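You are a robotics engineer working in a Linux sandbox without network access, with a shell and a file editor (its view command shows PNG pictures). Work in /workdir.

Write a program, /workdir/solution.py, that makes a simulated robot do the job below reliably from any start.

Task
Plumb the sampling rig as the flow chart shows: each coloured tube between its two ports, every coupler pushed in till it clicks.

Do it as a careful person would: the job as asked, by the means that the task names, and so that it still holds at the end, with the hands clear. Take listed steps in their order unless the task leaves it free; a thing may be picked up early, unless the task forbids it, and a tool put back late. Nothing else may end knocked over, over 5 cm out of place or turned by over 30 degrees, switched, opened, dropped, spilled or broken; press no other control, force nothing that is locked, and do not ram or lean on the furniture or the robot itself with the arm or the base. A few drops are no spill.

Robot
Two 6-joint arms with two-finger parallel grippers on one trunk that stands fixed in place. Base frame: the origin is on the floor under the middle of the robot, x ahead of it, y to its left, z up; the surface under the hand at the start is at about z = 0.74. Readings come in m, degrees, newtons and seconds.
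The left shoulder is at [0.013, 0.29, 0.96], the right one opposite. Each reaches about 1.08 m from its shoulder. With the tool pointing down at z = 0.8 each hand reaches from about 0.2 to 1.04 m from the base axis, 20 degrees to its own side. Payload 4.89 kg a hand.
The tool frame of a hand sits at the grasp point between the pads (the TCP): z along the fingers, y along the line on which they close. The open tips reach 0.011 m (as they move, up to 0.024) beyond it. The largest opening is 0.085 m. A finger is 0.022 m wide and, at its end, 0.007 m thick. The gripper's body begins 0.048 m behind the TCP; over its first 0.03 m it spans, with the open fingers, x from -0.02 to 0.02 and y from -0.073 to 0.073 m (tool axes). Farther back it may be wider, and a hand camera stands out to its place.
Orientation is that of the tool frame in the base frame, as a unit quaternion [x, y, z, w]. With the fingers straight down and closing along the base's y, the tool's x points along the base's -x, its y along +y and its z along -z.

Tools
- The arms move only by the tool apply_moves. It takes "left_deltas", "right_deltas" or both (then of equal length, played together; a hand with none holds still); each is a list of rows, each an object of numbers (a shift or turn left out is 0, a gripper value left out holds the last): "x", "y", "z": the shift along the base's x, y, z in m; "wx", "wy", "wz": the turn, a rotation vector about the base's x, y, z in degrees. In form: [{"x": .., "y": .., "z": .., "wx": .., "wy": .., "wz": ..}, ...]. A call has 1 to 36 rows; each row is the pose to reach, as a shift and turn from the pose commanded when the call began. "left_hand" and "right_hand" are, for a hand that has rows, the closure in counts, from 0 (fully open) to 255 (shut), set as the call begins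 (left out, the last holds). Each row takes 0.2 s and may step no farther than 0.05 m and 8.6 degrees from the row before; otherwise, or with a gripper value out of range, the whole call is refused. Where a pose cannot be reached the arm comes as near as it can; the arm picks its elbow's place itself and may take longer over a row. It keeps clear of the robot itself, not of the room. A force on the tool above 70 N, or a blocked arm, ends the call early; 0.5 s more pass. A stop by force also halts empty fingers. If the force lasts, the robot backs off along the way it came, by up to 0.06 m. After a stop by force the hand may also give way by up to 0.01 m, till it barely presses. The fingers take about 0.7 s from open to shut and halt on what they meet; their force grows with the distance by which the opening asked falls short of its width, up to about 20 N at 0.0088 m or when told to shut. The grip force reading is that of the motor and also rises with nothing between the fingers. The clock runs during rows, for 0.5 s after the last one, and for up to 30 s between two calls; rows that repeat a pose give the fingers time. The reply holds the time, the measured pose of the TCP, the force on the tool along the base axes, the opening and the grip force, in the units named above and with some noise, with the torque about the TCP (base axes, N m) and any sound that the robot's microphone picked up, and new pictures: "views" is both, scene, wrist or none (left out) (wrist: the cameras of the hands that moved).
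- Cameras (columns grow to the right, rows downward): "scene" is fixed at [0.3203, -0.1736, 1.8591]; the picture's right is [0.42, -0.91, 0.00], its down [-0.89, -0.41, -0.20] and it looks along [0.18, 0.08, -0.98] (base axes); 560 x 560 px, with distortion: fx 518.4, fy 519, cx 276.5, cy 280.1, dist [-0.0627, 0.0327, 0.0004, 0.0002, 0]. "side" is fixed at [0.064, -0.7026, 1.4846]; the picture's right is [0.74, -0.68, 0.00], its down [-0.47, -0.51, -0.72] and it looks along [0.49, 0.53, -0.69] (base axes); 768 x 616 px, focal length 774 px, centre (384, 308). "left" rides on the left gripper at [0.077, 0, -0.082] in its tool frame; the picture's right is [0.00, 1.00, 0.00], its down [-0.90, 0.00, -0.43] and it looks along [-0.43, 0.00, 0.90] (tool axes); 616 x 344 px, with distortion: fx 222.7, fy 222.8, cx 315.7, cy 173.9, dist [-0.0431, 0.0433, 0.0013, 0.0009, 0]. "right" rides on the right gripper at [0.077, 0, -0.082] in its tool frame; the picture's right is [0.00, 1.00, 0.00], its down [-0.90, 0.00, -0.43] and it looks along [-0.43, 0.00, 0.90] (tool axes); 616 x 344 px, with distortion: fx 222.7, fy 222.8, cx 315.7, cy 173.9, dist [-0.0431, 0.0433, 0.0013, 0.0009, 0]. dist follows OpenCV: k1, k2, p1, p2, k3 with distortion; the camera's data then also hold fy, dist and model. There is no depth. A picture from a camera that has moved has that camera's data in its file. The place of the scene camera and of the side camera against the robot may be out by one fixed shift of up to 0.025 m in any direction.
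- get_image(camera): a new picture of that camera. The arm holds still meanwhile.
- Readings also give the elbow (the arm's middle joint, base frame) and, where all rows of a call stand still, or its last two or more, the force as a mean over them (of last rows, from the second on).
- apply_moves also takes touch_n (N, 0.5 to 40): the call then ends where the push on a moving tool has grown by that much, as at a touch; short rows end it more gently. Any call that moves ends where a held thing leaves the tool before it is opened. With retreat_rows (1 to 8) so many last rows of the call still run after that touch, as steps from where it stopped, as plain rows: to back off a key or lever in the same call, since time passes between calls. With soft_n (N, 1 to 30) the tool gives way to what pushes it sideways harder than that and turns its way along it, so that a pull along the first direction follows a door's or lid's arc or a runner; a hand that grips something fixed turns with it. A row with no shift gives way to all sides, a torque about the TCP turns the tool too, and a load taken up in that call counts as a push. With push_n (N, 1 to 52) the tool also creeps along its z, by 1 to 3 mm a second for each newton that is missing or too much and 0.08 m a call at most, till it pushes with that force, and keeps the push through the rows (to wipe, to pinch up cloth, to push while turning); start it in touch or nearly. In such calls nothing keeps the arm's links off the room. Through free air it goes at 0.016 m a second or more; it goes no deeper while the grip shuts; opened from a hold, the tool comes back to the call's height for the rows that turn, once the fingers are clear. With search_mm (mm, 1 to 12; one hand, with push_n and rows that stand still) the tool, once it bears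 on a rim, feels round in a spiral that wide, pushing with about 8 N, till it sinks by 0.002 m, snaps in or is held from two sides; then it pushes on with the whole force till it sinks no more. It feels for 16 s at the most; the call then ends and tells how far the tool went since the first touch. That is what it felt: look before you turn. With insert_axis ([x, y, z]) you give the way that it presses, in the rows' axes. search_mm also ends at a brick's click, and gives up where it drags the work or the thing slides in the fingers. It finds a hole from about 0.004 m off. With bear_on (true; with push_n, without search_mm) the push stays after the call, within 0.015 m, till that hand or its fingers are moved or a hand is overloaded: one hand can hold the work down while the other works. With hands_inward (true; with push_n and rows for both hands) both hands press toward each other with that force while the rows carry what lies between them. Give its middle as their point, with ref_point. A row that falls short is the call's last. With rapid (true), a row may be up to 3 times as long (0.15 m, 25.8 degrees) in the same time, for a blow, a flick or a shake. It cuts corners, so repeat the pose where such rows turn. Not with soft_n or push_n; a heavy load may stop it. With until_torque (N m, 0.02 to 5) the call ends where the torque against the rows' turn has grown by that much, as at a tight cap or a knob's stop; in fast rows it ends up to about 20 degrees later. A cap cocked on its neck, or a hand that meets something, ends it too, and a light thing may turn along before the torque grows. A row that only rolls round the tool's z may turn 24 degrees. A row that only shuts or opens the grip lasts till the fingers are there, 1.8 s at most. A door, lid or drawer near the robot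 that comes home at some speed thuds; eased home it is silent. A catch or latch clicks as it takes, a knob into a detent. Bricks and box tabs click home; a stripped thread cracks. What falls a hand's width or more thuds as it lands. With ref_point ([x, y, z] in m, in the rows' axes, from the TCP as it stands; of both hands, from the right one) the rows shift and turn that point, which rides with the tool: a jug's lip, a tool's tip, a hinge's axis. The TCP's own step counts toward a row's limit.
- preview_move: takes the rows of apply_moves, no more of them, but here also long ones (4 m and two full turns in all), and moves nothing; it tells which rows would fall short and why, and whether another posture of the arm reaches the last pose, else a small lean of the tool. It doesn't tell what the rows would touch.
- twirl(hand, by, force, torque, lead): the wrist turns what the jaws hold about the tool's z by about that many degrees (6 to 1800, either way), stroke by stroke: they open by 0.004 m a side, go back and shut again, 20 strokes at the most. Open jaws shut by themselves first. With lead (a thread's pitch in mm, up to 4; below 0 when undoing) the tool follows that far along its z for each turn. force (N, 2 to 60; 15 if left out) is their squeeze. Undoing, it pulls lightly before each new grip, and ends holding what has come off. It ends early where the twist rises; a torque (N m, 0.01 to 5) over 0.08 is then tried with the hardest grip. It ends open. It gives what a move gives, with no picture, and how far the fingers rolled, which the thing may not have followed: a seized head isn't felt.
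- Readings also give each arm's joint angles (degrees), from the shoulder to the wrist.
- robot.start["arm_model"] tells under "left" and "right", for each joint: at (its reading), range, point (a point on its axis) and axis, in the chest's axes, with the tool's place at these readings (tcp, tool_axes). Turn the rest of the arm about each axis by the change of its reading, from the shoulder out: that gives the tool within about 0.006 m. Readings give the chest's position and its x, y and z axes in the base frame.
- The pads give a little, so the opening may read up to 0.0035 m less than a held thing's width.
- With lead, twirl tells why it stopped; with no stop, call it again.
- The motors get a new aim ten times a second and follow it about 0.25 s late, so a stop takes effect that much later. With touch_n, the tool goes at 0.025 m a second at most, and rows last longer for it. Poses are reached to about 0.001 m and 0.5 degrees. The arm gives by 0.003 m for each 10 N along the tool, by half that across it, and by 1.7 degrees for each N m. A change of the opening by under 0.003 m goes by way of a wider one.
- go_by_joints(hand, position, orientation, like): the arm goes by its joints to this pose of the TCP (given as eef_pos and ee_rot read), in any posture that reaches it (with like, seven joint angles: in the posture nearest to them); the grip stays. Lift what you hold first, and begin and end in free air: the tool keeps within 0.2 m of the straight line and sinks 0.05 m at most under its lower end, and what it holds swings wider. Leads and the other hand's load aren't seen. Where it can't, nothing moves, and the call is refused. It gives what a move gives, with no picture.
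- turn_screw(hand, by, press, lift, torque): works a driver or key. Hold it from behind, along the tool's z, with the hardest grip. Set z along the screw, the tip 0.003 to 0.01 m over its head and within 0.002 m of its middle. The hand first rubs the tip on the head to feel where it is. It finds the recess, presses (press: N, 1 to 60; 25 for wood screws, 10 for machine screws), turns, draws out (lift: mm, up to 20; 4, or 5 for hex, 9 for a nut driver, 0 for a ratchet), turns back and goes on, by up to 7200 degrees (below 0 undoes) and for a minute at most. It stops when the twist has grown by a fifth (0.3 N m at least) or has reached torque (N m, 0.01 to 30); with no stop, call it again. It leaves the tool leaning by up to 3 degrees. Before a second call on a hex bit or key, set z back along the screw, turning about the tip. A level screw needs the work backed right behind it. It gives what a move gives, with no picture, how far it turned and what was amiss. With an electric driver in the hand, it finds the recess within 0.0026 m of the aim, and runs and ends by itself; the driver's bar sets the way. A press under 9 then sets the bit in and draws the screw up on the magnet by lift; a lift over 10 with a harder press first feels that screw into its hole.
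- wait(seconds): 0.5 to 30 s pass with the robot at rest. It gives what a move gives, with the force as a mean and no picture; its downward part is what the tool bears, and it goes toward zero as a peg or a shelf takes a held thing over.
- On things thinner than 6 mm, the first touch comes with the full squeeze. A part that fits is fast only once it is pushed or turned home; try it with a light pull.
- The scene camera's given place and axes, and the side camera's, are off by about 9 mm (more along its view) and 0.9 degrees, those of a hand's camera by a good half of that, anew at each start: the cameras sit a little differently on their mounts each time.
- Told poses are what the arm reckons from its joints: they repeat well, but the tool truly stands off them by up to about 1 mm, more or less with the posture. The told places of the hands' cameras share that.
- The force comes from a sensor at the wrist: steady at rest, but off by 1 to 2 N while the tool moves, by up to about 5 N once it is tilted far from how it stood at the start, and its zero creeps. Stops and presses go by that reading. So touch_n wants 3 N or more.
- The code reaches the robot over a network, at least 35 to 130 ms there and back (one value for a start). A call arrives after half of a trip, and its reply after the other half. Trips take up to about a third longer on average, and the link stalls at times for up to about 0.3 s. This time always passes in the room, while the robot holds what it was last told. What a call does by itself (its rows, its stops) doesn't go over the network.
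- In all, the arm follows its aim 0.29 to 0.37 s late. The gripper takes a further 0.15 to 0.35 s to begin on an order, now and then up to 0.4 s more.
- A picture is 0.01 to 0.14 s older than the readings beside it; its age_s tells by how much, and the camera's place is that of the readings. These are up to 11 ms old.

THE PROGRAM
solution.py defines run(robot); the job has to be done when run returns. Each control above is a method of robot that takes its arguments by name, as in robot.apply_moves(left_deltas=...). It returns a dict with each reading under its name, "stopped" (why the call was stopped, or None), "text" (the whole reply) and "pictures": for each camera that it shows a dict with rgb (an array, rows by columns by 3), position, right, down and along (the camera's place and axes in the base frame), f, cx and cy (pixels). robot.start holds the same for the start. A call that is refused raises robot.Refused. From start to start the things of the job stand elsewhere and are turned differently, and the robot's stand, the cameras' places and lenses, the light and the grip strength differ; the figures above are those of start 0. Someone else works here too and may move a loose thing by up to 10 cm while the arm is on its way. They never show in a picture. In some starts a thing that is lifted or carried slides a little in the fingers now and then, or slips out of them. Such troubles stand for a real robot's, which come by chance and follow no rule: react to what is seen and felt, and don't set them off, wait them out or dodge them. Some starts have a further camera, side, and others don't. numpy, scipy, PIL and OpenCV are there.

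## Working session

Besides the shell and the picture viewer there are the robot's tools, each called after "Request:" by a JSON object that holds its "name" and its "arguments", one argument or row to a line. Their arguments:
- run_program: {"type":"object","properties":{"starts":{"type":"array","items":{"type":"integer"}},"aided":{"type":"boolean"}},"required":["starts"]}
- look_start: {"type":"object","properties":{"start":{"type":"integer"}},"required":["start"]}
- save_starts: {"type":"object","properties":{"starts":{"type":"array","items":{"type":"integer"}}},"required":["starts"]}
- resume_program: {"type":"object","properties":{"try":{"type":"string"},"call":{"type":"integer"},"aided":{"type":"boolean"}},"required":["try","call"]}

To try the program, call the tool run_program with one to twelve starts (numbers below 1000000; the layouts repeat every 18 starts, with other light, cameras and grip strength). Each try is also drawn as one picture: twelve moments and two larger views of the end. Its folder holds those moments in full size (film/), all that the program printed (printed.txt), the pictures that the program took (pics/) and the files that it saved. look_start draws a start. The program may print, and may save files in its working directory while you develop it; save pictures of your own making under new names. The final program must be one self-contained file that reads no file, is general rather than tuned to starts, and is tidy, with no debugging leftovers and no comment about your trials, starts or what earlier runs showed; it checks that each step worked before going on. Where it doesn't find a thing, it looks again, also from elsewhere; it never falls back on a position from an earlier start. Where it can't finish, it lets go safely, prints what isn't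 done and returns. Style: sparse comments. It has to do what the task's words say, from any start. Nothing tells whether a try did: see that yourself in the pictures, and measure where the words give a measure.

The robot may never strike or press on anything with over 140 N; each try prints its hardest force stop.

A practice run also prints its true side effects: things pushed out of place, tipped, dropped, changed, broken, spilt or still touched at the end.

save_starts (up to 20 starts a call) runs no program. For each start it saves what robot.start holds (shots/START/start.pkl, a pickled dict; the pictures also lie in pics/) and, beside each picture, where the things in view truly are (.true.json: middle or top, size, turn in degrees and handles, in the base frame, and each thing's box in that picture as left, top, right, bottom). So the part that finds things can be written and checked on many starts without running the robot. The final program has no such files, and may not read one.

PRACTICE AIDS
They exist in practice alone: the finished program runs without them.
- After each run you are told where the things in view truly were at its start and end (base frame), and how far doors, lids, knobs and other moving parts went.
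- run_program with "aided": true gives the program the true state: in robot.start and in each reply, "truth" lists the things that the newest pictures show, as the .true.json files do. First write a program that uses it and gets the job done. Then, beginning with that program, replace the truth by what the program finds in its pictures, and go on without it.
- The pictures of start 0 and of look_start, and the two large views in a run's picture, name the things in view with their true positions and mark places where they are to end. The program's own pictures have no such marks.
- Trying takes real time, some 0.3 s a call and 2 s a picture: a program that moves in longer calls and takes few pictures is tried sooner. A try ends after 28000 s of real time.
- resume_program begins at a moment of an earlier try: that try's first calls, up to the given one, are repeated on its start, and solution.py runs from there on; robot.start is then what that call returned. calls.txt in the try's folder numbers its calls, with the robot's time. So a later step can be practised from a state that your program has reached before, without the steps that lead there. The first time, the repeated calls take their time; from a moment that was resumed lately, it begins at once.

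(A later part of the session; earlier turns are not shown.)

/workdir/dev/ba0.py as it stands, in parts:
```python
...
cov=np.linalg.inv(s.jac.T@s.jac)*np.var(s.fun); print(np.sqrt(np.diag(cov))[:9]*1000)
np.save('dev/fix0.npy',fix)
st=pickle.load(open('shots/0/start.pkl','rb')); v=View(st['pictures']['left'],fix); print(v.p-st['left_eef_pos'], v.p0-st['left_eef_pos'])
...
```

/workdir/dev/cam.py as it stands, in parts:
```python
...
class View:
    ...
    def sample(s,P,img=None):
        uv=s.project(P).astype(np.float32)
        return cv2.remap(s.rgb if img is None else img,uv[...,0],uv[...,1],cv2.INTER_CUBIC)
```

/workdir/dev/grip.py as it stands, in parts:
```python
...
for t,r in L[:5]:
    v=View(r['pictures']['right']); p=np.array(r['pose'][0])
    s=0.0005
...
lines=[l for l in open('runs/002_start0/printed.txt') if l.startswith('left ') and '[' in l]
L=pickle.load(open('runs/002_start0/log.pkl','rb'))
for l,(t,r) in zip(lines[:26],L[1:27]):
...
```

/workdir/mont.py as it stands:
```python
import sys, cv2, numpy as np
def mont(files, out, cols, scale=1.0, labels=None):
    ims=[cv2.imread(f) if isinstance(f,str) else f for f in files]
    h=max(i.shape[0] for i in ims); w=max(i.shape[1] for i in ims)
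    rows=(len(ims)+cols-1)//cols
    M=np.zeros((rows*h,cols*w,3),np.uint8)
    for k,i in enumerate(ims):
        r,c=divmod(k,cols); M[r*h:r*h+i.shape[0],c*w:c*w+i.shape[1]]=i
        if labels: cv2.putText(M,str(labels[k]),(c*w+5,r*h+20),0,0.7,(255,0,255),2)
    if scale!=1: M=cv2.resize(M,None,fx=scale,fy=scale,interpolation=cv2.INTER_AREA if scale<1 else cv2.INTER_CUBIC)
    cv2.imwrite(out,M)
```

View /workdir/v/a.png

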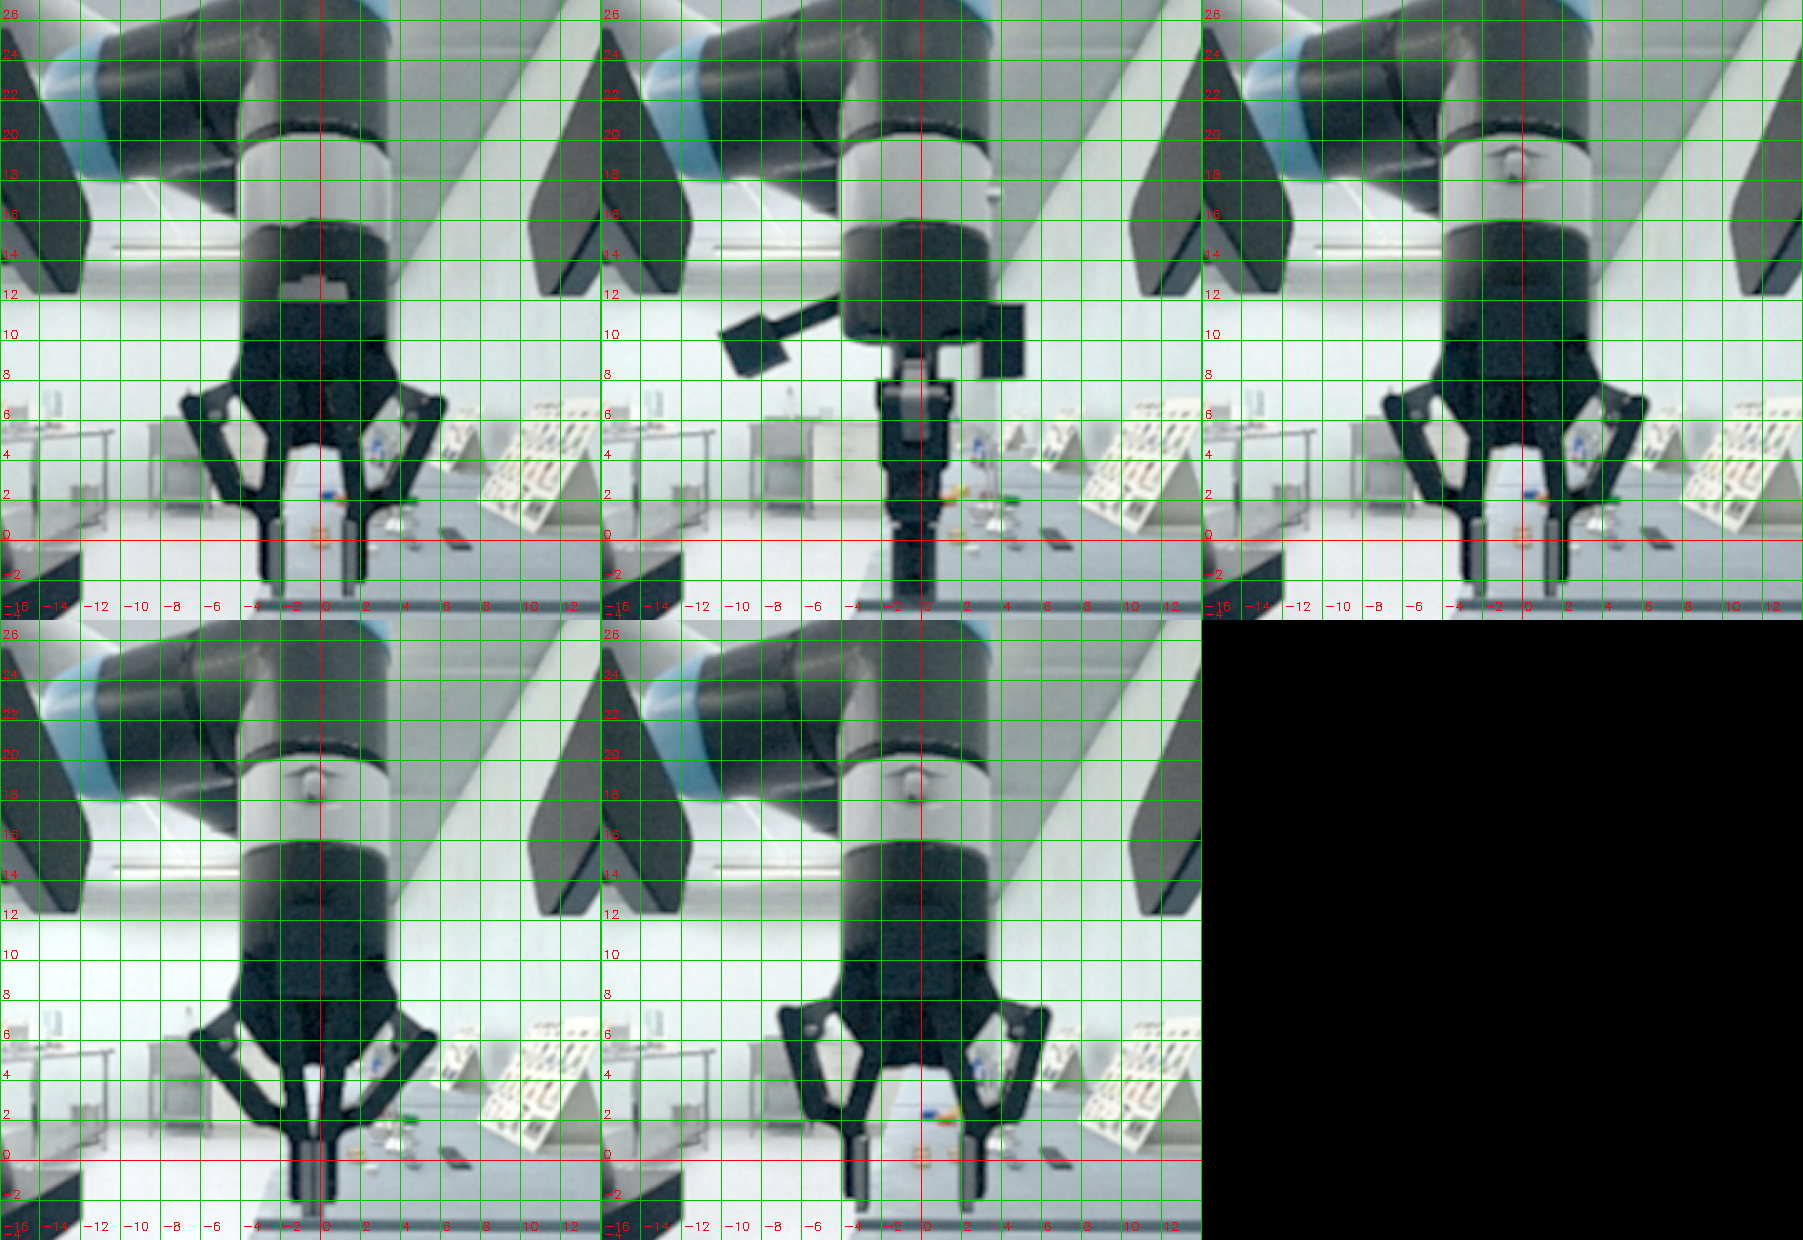

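```bash
cd /workdir; cat > dev/meas.py <<'E'
import sys; sys.path+=['dev','.']
from cam import *; import pickle
from mont import mont
L=pickle.load(open('runs/002_start0/log.pkl','rb')); fix=np.load('dev/fix0.npy')
V=[View(list(r['pictures'].values())[0],fix) for t,r in L]
O=np.array([0.6752,-0.0996,0.740])
def grid(v,o,a,b,ra,rb,s=0.0002,step=0.01):
    A,B=np.meshgrid(np.arange(*ra,s),np.arange(*rb,s))
    im=np.ascontiguousarray(v.sample(o+A[...,None]*np.array(a)+B[...,None]*np.array(b))[...,::-1])
    for k in np.arange(np.ceil(ra[0]/step),ra[1]/step):
        x=int(round((k*step-ra[0])/s)); cv2.line(im,(x,0),(x,2000),(0,0,255) if k==0 else (0,160,0),1); cv2.putText(im,'%d'%round(k*step*1000),(x+2,12),0,0.4,(0,0,255))
    for k in np.arange(np.ceil(rb[0]/step),rb[1]/step):
        y=int(round((k*step-rb[0])/s)); cv2.line(im,(0,y),(2000,y),(0,0,255) if k==0 else (0,160,0),1); cv2.putText(im,'%d'%round(k*step*1000),(2,y-2),0,0.4,(0,0,255))
    return im
out=[]
for i,y,z in ((4,0.262,0.122),(3,0.262,0.122),(21,0.262,0.122),(16,-0.262,0.122),(8,0.14,0.086),(7,0.14,0.086)):
    out.append(grid(V[i],O+[0,y,z],[0,1,0],[1,0,0],(-0.06,0.06),(-0.01,0.1)))
d=np.array([np.cos(np.radians(104.6)),np.sin(np.radians(104.6)),0]);n=np.array([d[1],-d[0],0])
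for i in (26,25,22): out.append(grid(V[i],np.array([0.414,0.346,0.747]),d,n,(-0.03,0.03),(-0.02,0.02),0.0001,0.005))
mont(out,'v/a.png',3)
E
python3 dev/meas.py
```

```text
(no output)
```

View /workdir/v/a.png

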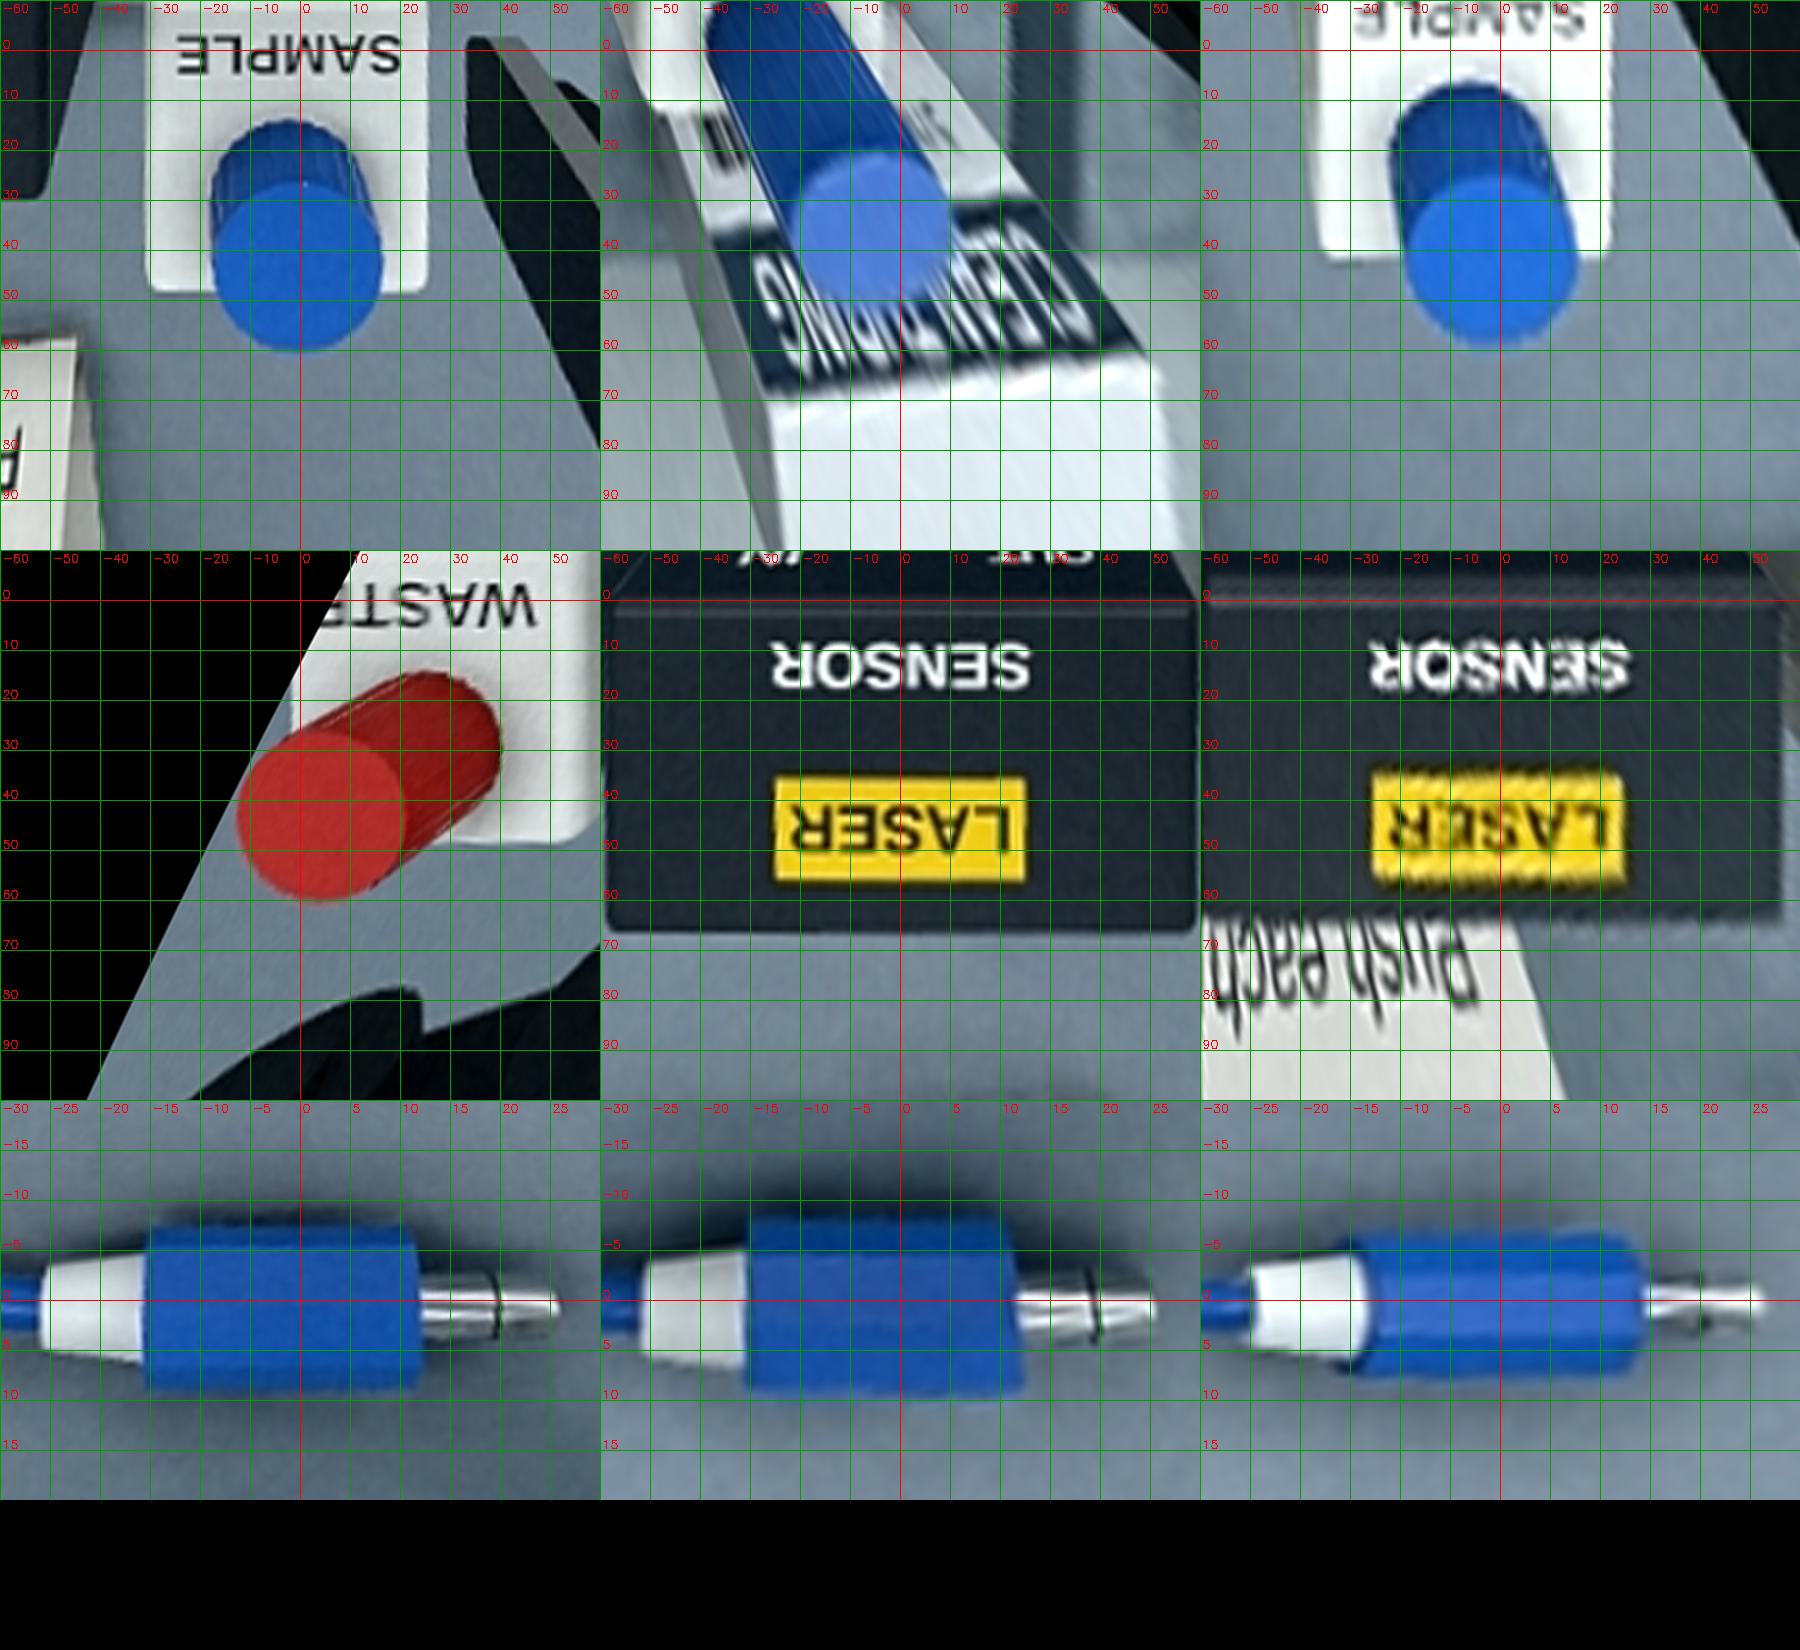

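```bash
cd /workdir; mkdir -p src; cat > src/p1.py <<'E'
"""Plumb the sampling rig: each coloured tube between its two ports, every coupler clicked in.

Work frame: origin on the bench under the middle of the rig's front, x into the rig, y to the left, z up.
A hand pose is (x, y, z, yaw, tilt, roll) of the pinch point, where a coupler's axis lies between the pads.
"""
import itertools

import cv2
import numpy as np
from scipy import ndimage
from scipy.optimize import least_squares
from scipy.sparse import coo_matrix
from scipy.sparse.csgraph import dijkstra
from scipy.spatial import cKDTree
from scipy.spatial.transform import Rotation

BENCH_Z = 0.74
PORT_Z = 0.045
PORTS = {"sample OUT": 0.262, "sensor OUT": 0.17, "sensor IN": 0.11, "meter IN": 0.03,
         "meter OUT": -0.03, "pump OUT": -0.11, "pump IN": -0.17, "waste IN": -0.262}
CHART = {"blue": ("sample OUT", "sensor IN"), "green": ("sensor OUT", "meter IN"),
         "yellow": ("meter OUT", "pump IN"), "red": ("pump OUT", "waste IN")}
HUES = {"blue": 220, "green": 135, "yellow": 45, "red": 0}
LANDMARKS = {"blue": (0.0455, 0.262, 0.115), "red": (0.0455, -0.262, 0.115), "yellow": (0.046, 0.14, 0.086)}

PINCH = 0.0205
NARROW, SHUT = 170, 255
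X, Y, Z = np.eye(3)


def wrap(angle):
    return (angle + 180) % 360 - 180


def unit(v):
    return v / np.maximum(np.linalg.norm(v, axis=-1, keepdims=True), 1e-9)


def bearing(v):
    return np.degrees(np.arctan2(v[..., 1], v[..., 0]))


def attitude(yaw, pitch=0.0, roll=0.0):
    """Axes whose x has this bearing and rises by pitch."""
    return Rotation.from_euler("ZXY", [yaw, roll, -pitch], degrees=True).as_matrix()


def pose_at(point, yaw, tilt, roll=0.0):
    return np.array([*point, yaw, tilt, roll], float)


def place(pose, points):
    return pose[:3] + np.asarray(points) @ attitude(*pose[3:]).T


def port_point(name):
    return np.array([0, PORTS[name], PORT_Z])


def corners(*ranges):
    return np.array(list(itertools.product(*ranges)), float)


def finger_parts(opening):
    """Convex pieces of both fingers, about the pinch point."""
    h = opening / 2
    pad = corners((-0.011, 0.011), (h, h + 0.013), (-0.004, 0.04))
    link = np.vstack([corners((-0.014, 0.014), (h, h + 0.032), (0.038,)),
                      corners((-0.02, 0.02), (h,), (0.055,)),
                      corners((-0.02, 0.02), (0.0, 0.062 + 0.3 * h), (0.088, 0.1))])
    return [part * (1, s, 1) for part in (pad, link) for s in (1, -1)]


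class Arm:
    def __init__(self, name, start):
        self.name = name
        self.side = 1 if name == "left" else -1
        self.origin, self.heading = np.array([0, 0, BENCH_Z]), 0.0
        self.aim = np.zeros(6)
        self.read(start)
        self.resync()
        picture = start["pictures"][name]
        axes = np.array([picture["right"], picture["down"], picture["along"]])
        self.mount = np.r_[axes @ (picture["position"] - self.tcp), 0, 0, 0]

    def read(self, reply):
        self.tcp = np.array(reply[self.name + "_eef_pos"])
        self.rot = Rotation.from_quat(reply[self.name + "_ee_rot"]).as_matrix()
        self.opening = reply[self.name + "_opening"]
        self.force = np.array(reply[self.name + "_wrist_force"]) @ attitude(self.heading)

    def to_base(self, pose):
        frame = attitude(self.heading)
        rot = frame @ attitude(*pose[3:]) * (-1, 1, -1)
        return self.origin + frame @ pose[:3] - PINCH * rot[:, 2], rot

    def from_base(self, tcp, rot):
        frame = attitude(self.heading)
        yaw, roll, dip = Rotation.from_matrix(frame.T @ rot * (-1, 1, -1)).as_euler("ZXY", degrees=True)
        yaw = self.aim[3] + wrap(yaw - self.aim[3])
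        return pose_at((tcp + PINCH * rot[:, 2] - self.origin) @ frame, yaw, -dip, roll)

    @property
    def pose(self):
        return self.from_base(self.tcp, self.rot)

    def resync(self):
        self.aim = self.pose

    def set_frame(self, origin, heading):
        commanded = self.to_base(self.aim)
        self.origin, self.heading = np.array(origin), heading
        self.aim = self.from_base(*commanded)

    def steps(self, waypoints, step, turn):
        poses = [self.aim]
        for goal in waypoints:
            change = goal - poses[-1]
            count = max(1, np.linalg.norm(change[:3]) / step, np.linalg.norm(change[3:]) / turn)
            poses += list(np.linspace(poses[-1], goal, int(np.ceil(count - 1e-6)) + 1)[1:])
        return poses[1:]

    def rows(self, poses):
        tcp0, rot0 = self.to_base(self.aim)
        rows = []
        for tcp, rot in map(self.to_base, poses):
            turn = Rotation.from_matrix(rot @ rot0.T).as_rotvec(degrees=True)
            rows.append(dict(zip(("x", "y", "z", "wx", "wy", "wz"), np.r_[tcp - tcp0, turn].tolist())))
        return rows


class View:
    """A picture from a hand's camera, placed in the work frame."""

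    def __init__(self, arm, picture):
        self.arm, self.tcp, self.rot, self.opening = arm, arm.tcp, arm.rot, arm.opening
        self.rgb = np.asarray(picture["rgb"])
        self.told = np.array([picture["right"], picture["down"], picture["along"]]).T
        self.focal = np.array([picture["f"], picture.get("fy", picture["f"])])
        self.centre = np.array([picture["cx"], picture["cy"]])
        self.dist = np.array(picture.get("dist", np.zeros(5)), float)
        self.locate(arm.origin, arm.heading, arm.mount)
        self.clear = np.ones(self.rgb.shape[:2], np.float32)
        for part in finger_parts(self.opening):
            outline = self.project(place(arm.pose, part)).clip(-2000, 2000)
            cv2.fillConvexPoly(self.clear, cv2.convexHull(outline.astype(np.int32)), 0)
        self.clear = cv2.erode(self.clear, np.ones((7, 7)))
        self.colour = colour_maps(self.rgb, self.clear > 0)

    def locate(self, origin, heading, mount):
        frame = attitude(heading)
        self.eye = (self.tcp + self.told @ mount[:3] - origin) @ frame
        self.axes = frame.T @ self.told @ Rotation.from_rotvec(mount[3:], degrees=True).as_matrix()

    def project(self, points):
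        q = (points - self.eye) @ self.axes
        depth = np.maximum(q[..., 2], 1e-3)
        x, y = q[..., 0] / depth, q[..., 1] / depth
        k1, k2, p1, p2, k3 = self.dist
        r = np.minimum(x * x + y * y, 4.0)
        gain = 1 + r * (k1 + r * (k2 + r * k3)) + np.clip(2 * (p1 * y + p2 * x), -0.1, 0.1)
        return np.stack([x * gain + p2 * r, y * gain + p1 * r], -1) * self.focal + self.centre

    def sample(self, image, points):
        uv = self.project(points).clip(-9, 9000).astype(np.float32)
        flat = uv.reshape(-1, uv.shape[-2], 2)
        return cv2.remap(image, flat, None, cv2.INTER_LINEAR).reshape(uv.shape[:-1] + image.shape[2:])


def colour_maps(rgb, clear):
    """For each tube colour, how surely each pixel shows it, with the bench taken as grey."""
    image = rgb.astype(np.float32)
    grey = np.median(image[clear], axis=0) + 1
    hue, saturation, value = cv2.split(cv2.cvtColor(image / grey, cv2.COLOR_RGB2HSV))
    vivid = np.clip((saturation * value / (value + 0.15) - 0.15) / 0.35, 0, 1)
    return {name: vivid * np.clip((30 - abs(wrap(hue - middle))) / 10, 0, 1) for name, middle in HUES.items()}


class Hands:
    """Moves both arms and keeps track of their commanded poses."""

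    def __init__(self, robot):
        self.robot = robot
        self.arms = [Arm(name, robot.start) for name in ("left", "right")]
        self.heard = ""

    def move(self, paths, grip=None, step=0.045, turn=8.0, rest=0, **options):
        """Take each arm through its waypoints; False if one was stopped or fell short."""
        poses = {arm: arm.steps(path, step, turn) for arm, path in paths.items()}
        count = max(map(len, poses.values())) + rest
        for first in range(0, count, 36):
            call, goals = dict(options), {}
            for arm, way in poses.items():
                part = [way[min(i, len(way) - 1)] for i in range(first, min(first + 36, count))]
                call[arm.name + "_deltas"], goals[arm] = arm.rows(part), part[-1]
                if grip is not None:
                    call[arm.name + "_hand"] = int(grip)
            reply = self.robot.apply_moves(**call)
            self.heard += str(reply.get("heard", ""))
            for arm in self.arms:
                arm.read(reply)
            if reply["stopped"] or "short" in reply["text"]:
                for arm, goal in goals.items():
                    arm.aim = (arm.aim + goal) / 2
                    arm.resync()
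                return False
            for arm, goal in goals.items():
                arm.aim = goal
        return True

    def go(self, arm, *waypoints, **options):
        return self.move({arm: waypoints or [arm.aim]}, **options)

    def look(self, arm):
        return View(arm, self.robot.get_image(camera=arm.name)["pictures"][arm.name])

    def look_from(self, pose_for, **options):
        self.move({arm: [pose_for(arm.side)] for arm in self.arms}, rest=1, **options)
        return [self.look(arm) for arm in self.arms]
E
cat > src/p2.py <<'E'


def landmark_spots(view, colour):
    """Middles of the cap-sized patches of a colour, taken at the height of that landmark."""
    cell = 0.002
    span = np.arange(-0.45, 0.45, cell)
    grid = np.stack(np.meshgrid(span + view.eye[0], span + view.eye[1], [LANDMARKS[colour][2]]), -1)[:, :, 0]
    mask = (view.sample(view.colour[colour] * view.clear, grid) > 0.5).astype(np.uint8)
    mask = cv2.morphologyEx(mask, cv2.MORPH_CLOSE, np.ones((5, 5)))
    mask = cv2.morphologyEx(mask, cv2.MORPH_OPEN, np.ones((5, 5) if colour == "yellow" else (9, 9)))
    count, labels = cv2.connectedComponents(mask)
    patches = [grid[labels == i][:, :2] for i in range(1, count)]
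    return [patch.mean(0) for patch in patches if 4e-4 < len(patch) * cell ** 2 < 25e-4]


def rig_from_landmarks(views):
    """Origin and heading that put the two bottle caps and the laser label on patches of their colours."""
    model = np.array(list(LANDMARKS.values()))[:, :2]
    spots = [[spot for view in views for spot in landmark_spots(view, colour)] for colour in LANDMARKS]
    fits = []
    for found in map(np.array, itertools.product(*spots)):
        heading = wrap(bearing(found[0] - found[1]) - 90)
        origins = found - model @ attitude(heading)[:2, :2].T
        if abs(heading) < 50 and np.linalg.norm(origins - origins.mean(0), axis=1).max() < 0.014:
            fits.append([*origins.mean(0), heading])
    return np.median(fits, axis=0) if fits else None


def find_rig(hands):
    views = []
    for x, y, z in ((0.55, 0.26, 1.05), (0.62, 0.19, 1.1), (0.42, 0.36, 1.1), (0.66, 0.42, 1.15)):
        views += hands.look_from(lambda side: pose_at((x, side * y, z - BENCH_Z), 0, 18), grip=NARROW)
        fit = rig_from_landmarks(views)
        if fit is not None:
            for arm in hands.arms:
                arm.set_frame([fit[0], fit[1], BENCH_Z], fit[2])
            return True
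    return False


def spot_port(view, name, reach):
    """Pixel of the port's dark hole, looked for within reach of where it should be."""
    cell, half = 0.0004, 19
    point = port_point(name)
    around = point + corners((0,), (-0.008, 0.008), (-0.008, 0.008))
    if unit(point - view.eye)[0] < 0.5 or view.sample(view.clear, around).min() < 1:
        return None
    span = np.arange(-half - int(reach / cell), half + int(reach / cell) + 1) * cell
    grid = point + span[None, :, None] * Y + span[:, None, None] * Z
    patch = view.sample(view.rgb.mean(2, dtype=np.float32), grid)
    radius = np.hypot(*np.mgrid[-half:half + 1, -half:half + 1]) * cell
    hole = cv2.GaussianBlur((radius > 0.0032).astype(np.float32), None, 1.5)
    _, score, _, (col, row) = cv2.minMaxLoc(cv2.matchTemplate(patch, hole, cv2.TM_CCOEFF_NORMED))
    return view.project(grid[row + half, col + half]) if score > 0.75 else None


def calibrate(arm, views):
    """Fit the rig's place and the camera's mount to the port holes; True if they agree well."""
    prior = np.r_[arm.origin, arm.heading, arm.mount]
    spread = np.array([0.02, 0.02, 0.004, 3, 0.004, 0.004, 0.004, 0.5, 0.5, 0.5])

    def misfit(x):
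        for view in views:
            view.locate(x[:3], x[3], x[4:])
        errors = [view.project(point) - pixel for view, point, pixel in seen]
        return np.r_[np.ravel(errors) / 0.3, (x - prior) / spread]

    x = prior
    for reach in (0.018, 0.005):
        seen = [(view, port_point(name), spot_port(view, name, reach)) for view in views for name in PORTS]
        seen = [entry for entry in seen if entry[2] is not None]
        x = least_squares(misfit, x, x_scale=spread, loss="soft_l1").x
        errors = 0.3 * np.linalg.norm(misfit(x)[:-len(x)].reshape(-1, 2), axis=1)
    if (errors < 1).sum() < max(10, 0.75 * len(errors)):
        misfit(prior)
        return False
    arm.mount = x[4:]
    arm.set_frame(x[:3], x[3])
    print("cal", arm.name, len(errors), np.median(errors).round(2), errors.max().round(2), x[:4].round(4), ((x - prior) * np.where(spread < 0.1, 1000, 1)).round(2))  #DBG
    return True


def measure_rig(hands):
    views, pending = [], list(hands.arms)
    for y, back in ((0.18, 0.0), (0.21, 0.025)):
        for x, shift, z, yaw, tilt in ((-0.04, 0, 0.125, 0, 2), (-0.065, 0.04, 0.095, -38, 22),
                                       (-0.06, 0, 0.075, 0, 38), (-0.065, -0.04, 0.095, 38, 22)):
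            views += hands.look_from(lambda side: pose_at((x - back, side * y + shift, z), yaw, tilt))
        pending = [arm for arm in pending if not calibrate(arm, [view for view in views if view.arm is arm])]
        if not pending:
            return True
    return False
E
cat > dev/wrap.py <<'E'


_run = run
def run(robot):
    import pickle, time
    class W:
        def __init__(s): s.start=robot.start; s.Refused=robot.Refused; s.f=open('log.pkl','wb'); pickle.dump(('start',{},robot.start),s.f); s.n=0
        def __getattr__(s,name):
            def f(**kw):
                r=getattr(robot,name)(**kw); s.n+=1
                pickle.dump((name,kw,r),s.f); s.f.flush()
                if name!='preview_move':
                    ex=[l for l in r['text'].split('\n') if any(w in l for w in ('short','stopped','heard','went since'))]
                    if ex: print('   #%d t=%s'%(s.n,r.get('clock')),' | '.join(ex))
                return r
            return f
    global _W
    _W=W()
    _run(_W)
    print('cpu',time.process_time())
E
cat > dev/stage1.py <<'E'


def run(robot):
    hands = Hands(robot)
    print(find_rig(hands), hands.arms[0].origin, hands.arms[0].heading)
    print(measure_rig(hands))
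    hands.look_from(lambda side: pose_at((-0.07, side * 0.19, 0.21), 0, -18))
    hands.look_from(lambda side: pose_at((-0.18, side * 0.33, 0.24), 0, 2))
E
cat src/p1.py src/p2.py dev/stage1.py dev/wrap.py > solution.py
cat > dev/t1.py <<'E'
import sys; sys.path+=['.']
import pickle, solution as S, numpy as np
for s in range(20):
    st=pickle.load(open(f'shots/{s}/start.pkl','rb'))
    arms=[S.Arm(n,st) for n in ('left','right')]
    V=[S.View(a,st['pictures'][a.name]) for a in arms]
    print(s,S.rig_from_landmarks(V), arms[0].aim.round(3))
E
python3 dev/t1.py
```

```text
0 [ 0.67273178 -0.09939366 -1.09210427] [ 0.551  0.101  0.281  0.    -0.     0.   ]
1 [ 0.67050593  0.09556867 -0.60379952] [ 0.509  0.328  0.335  0.    -0.     0.   ]
2 [ 0.57793816 -0.00228995  0.23716732] [ 0.548  0.28   0.304  0.    -0.     0.   ]
3 [ 0.67226596 -0.04984963 -0.22144171] [ 0.603  0.179  0.328  0.    -0.     0.   ]
4 [ 0.57290968 -0.00217192 -0.24062376] [ 0.537  0.276  0.307  0.    -0.     0.   ]
5 [0.57339531 0.0484013  0.33150503] [ 0.582  0.262  0.31   0.    -0.     0.   ]
6 [ 0.57493391 -0.0516054  -0.34568822] [ 0.614  0.199  0.34   0.115 -0.     0.   ]
7 [ 0.52663614 -0.05628287 -0.22176792] [ 0.649  0.189  0.306  0.    -0.     0.   ]
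8 [ 0.62514065 -0.05142261  0.64446014] [ 0.534  0.168  0.331  0.    -0.     0.   ]
9 [ 0.52514618 -0.00438021  0.19338042] [ 0.526  0.194  0.285 -0.115 -0.115 -0.   ]
10 [ 0.51957724 -0.00300749 -0.10550625] [ 0.634  0.252  0.274  0.    -0.     0.   ]
11 [0.57574812 0.00365585 0.29241217] [0.507 0.24  0.345 0.    0.115 0.   ]
12 [ 0.62543083  0.05333283 -0.76875954] [ 0.564  0.329  0.341  0.    -0.     0.   ]
13 [ 0.6693083  -0.05072064 -1.12446365] [ 0.54   0.152  0.374  0.    -0.     0.115]
14 [ 0.67106765 -0.00413182 -1.84774921] [0.618 0.209 0.299 0.    0.115 0.115]
15 [ 0.67142397 -0.00340038  0.00498862] [ 0.555  0.236  0.295  0.    -0.     0.   ]
16 [ 0.62688659 -0.05664668  0.36899393] [ 0.558  0.214  0.323  0.115 -0.     0.   ]
17 [ 0.62826868  0.0543927  -1.07425007] [ 0.562  0.359  0.331  0.    -0.     0.115]
18 [ 0.68002061 -0.10224709 -0.58332238] [ 0.615  0.128  0.322  0.    -0.     0.   ]
19 [0.67514645 0.10014636 0.91867911] [ 0.61   0.358  0.361  0.    -0.    -0.115]
```

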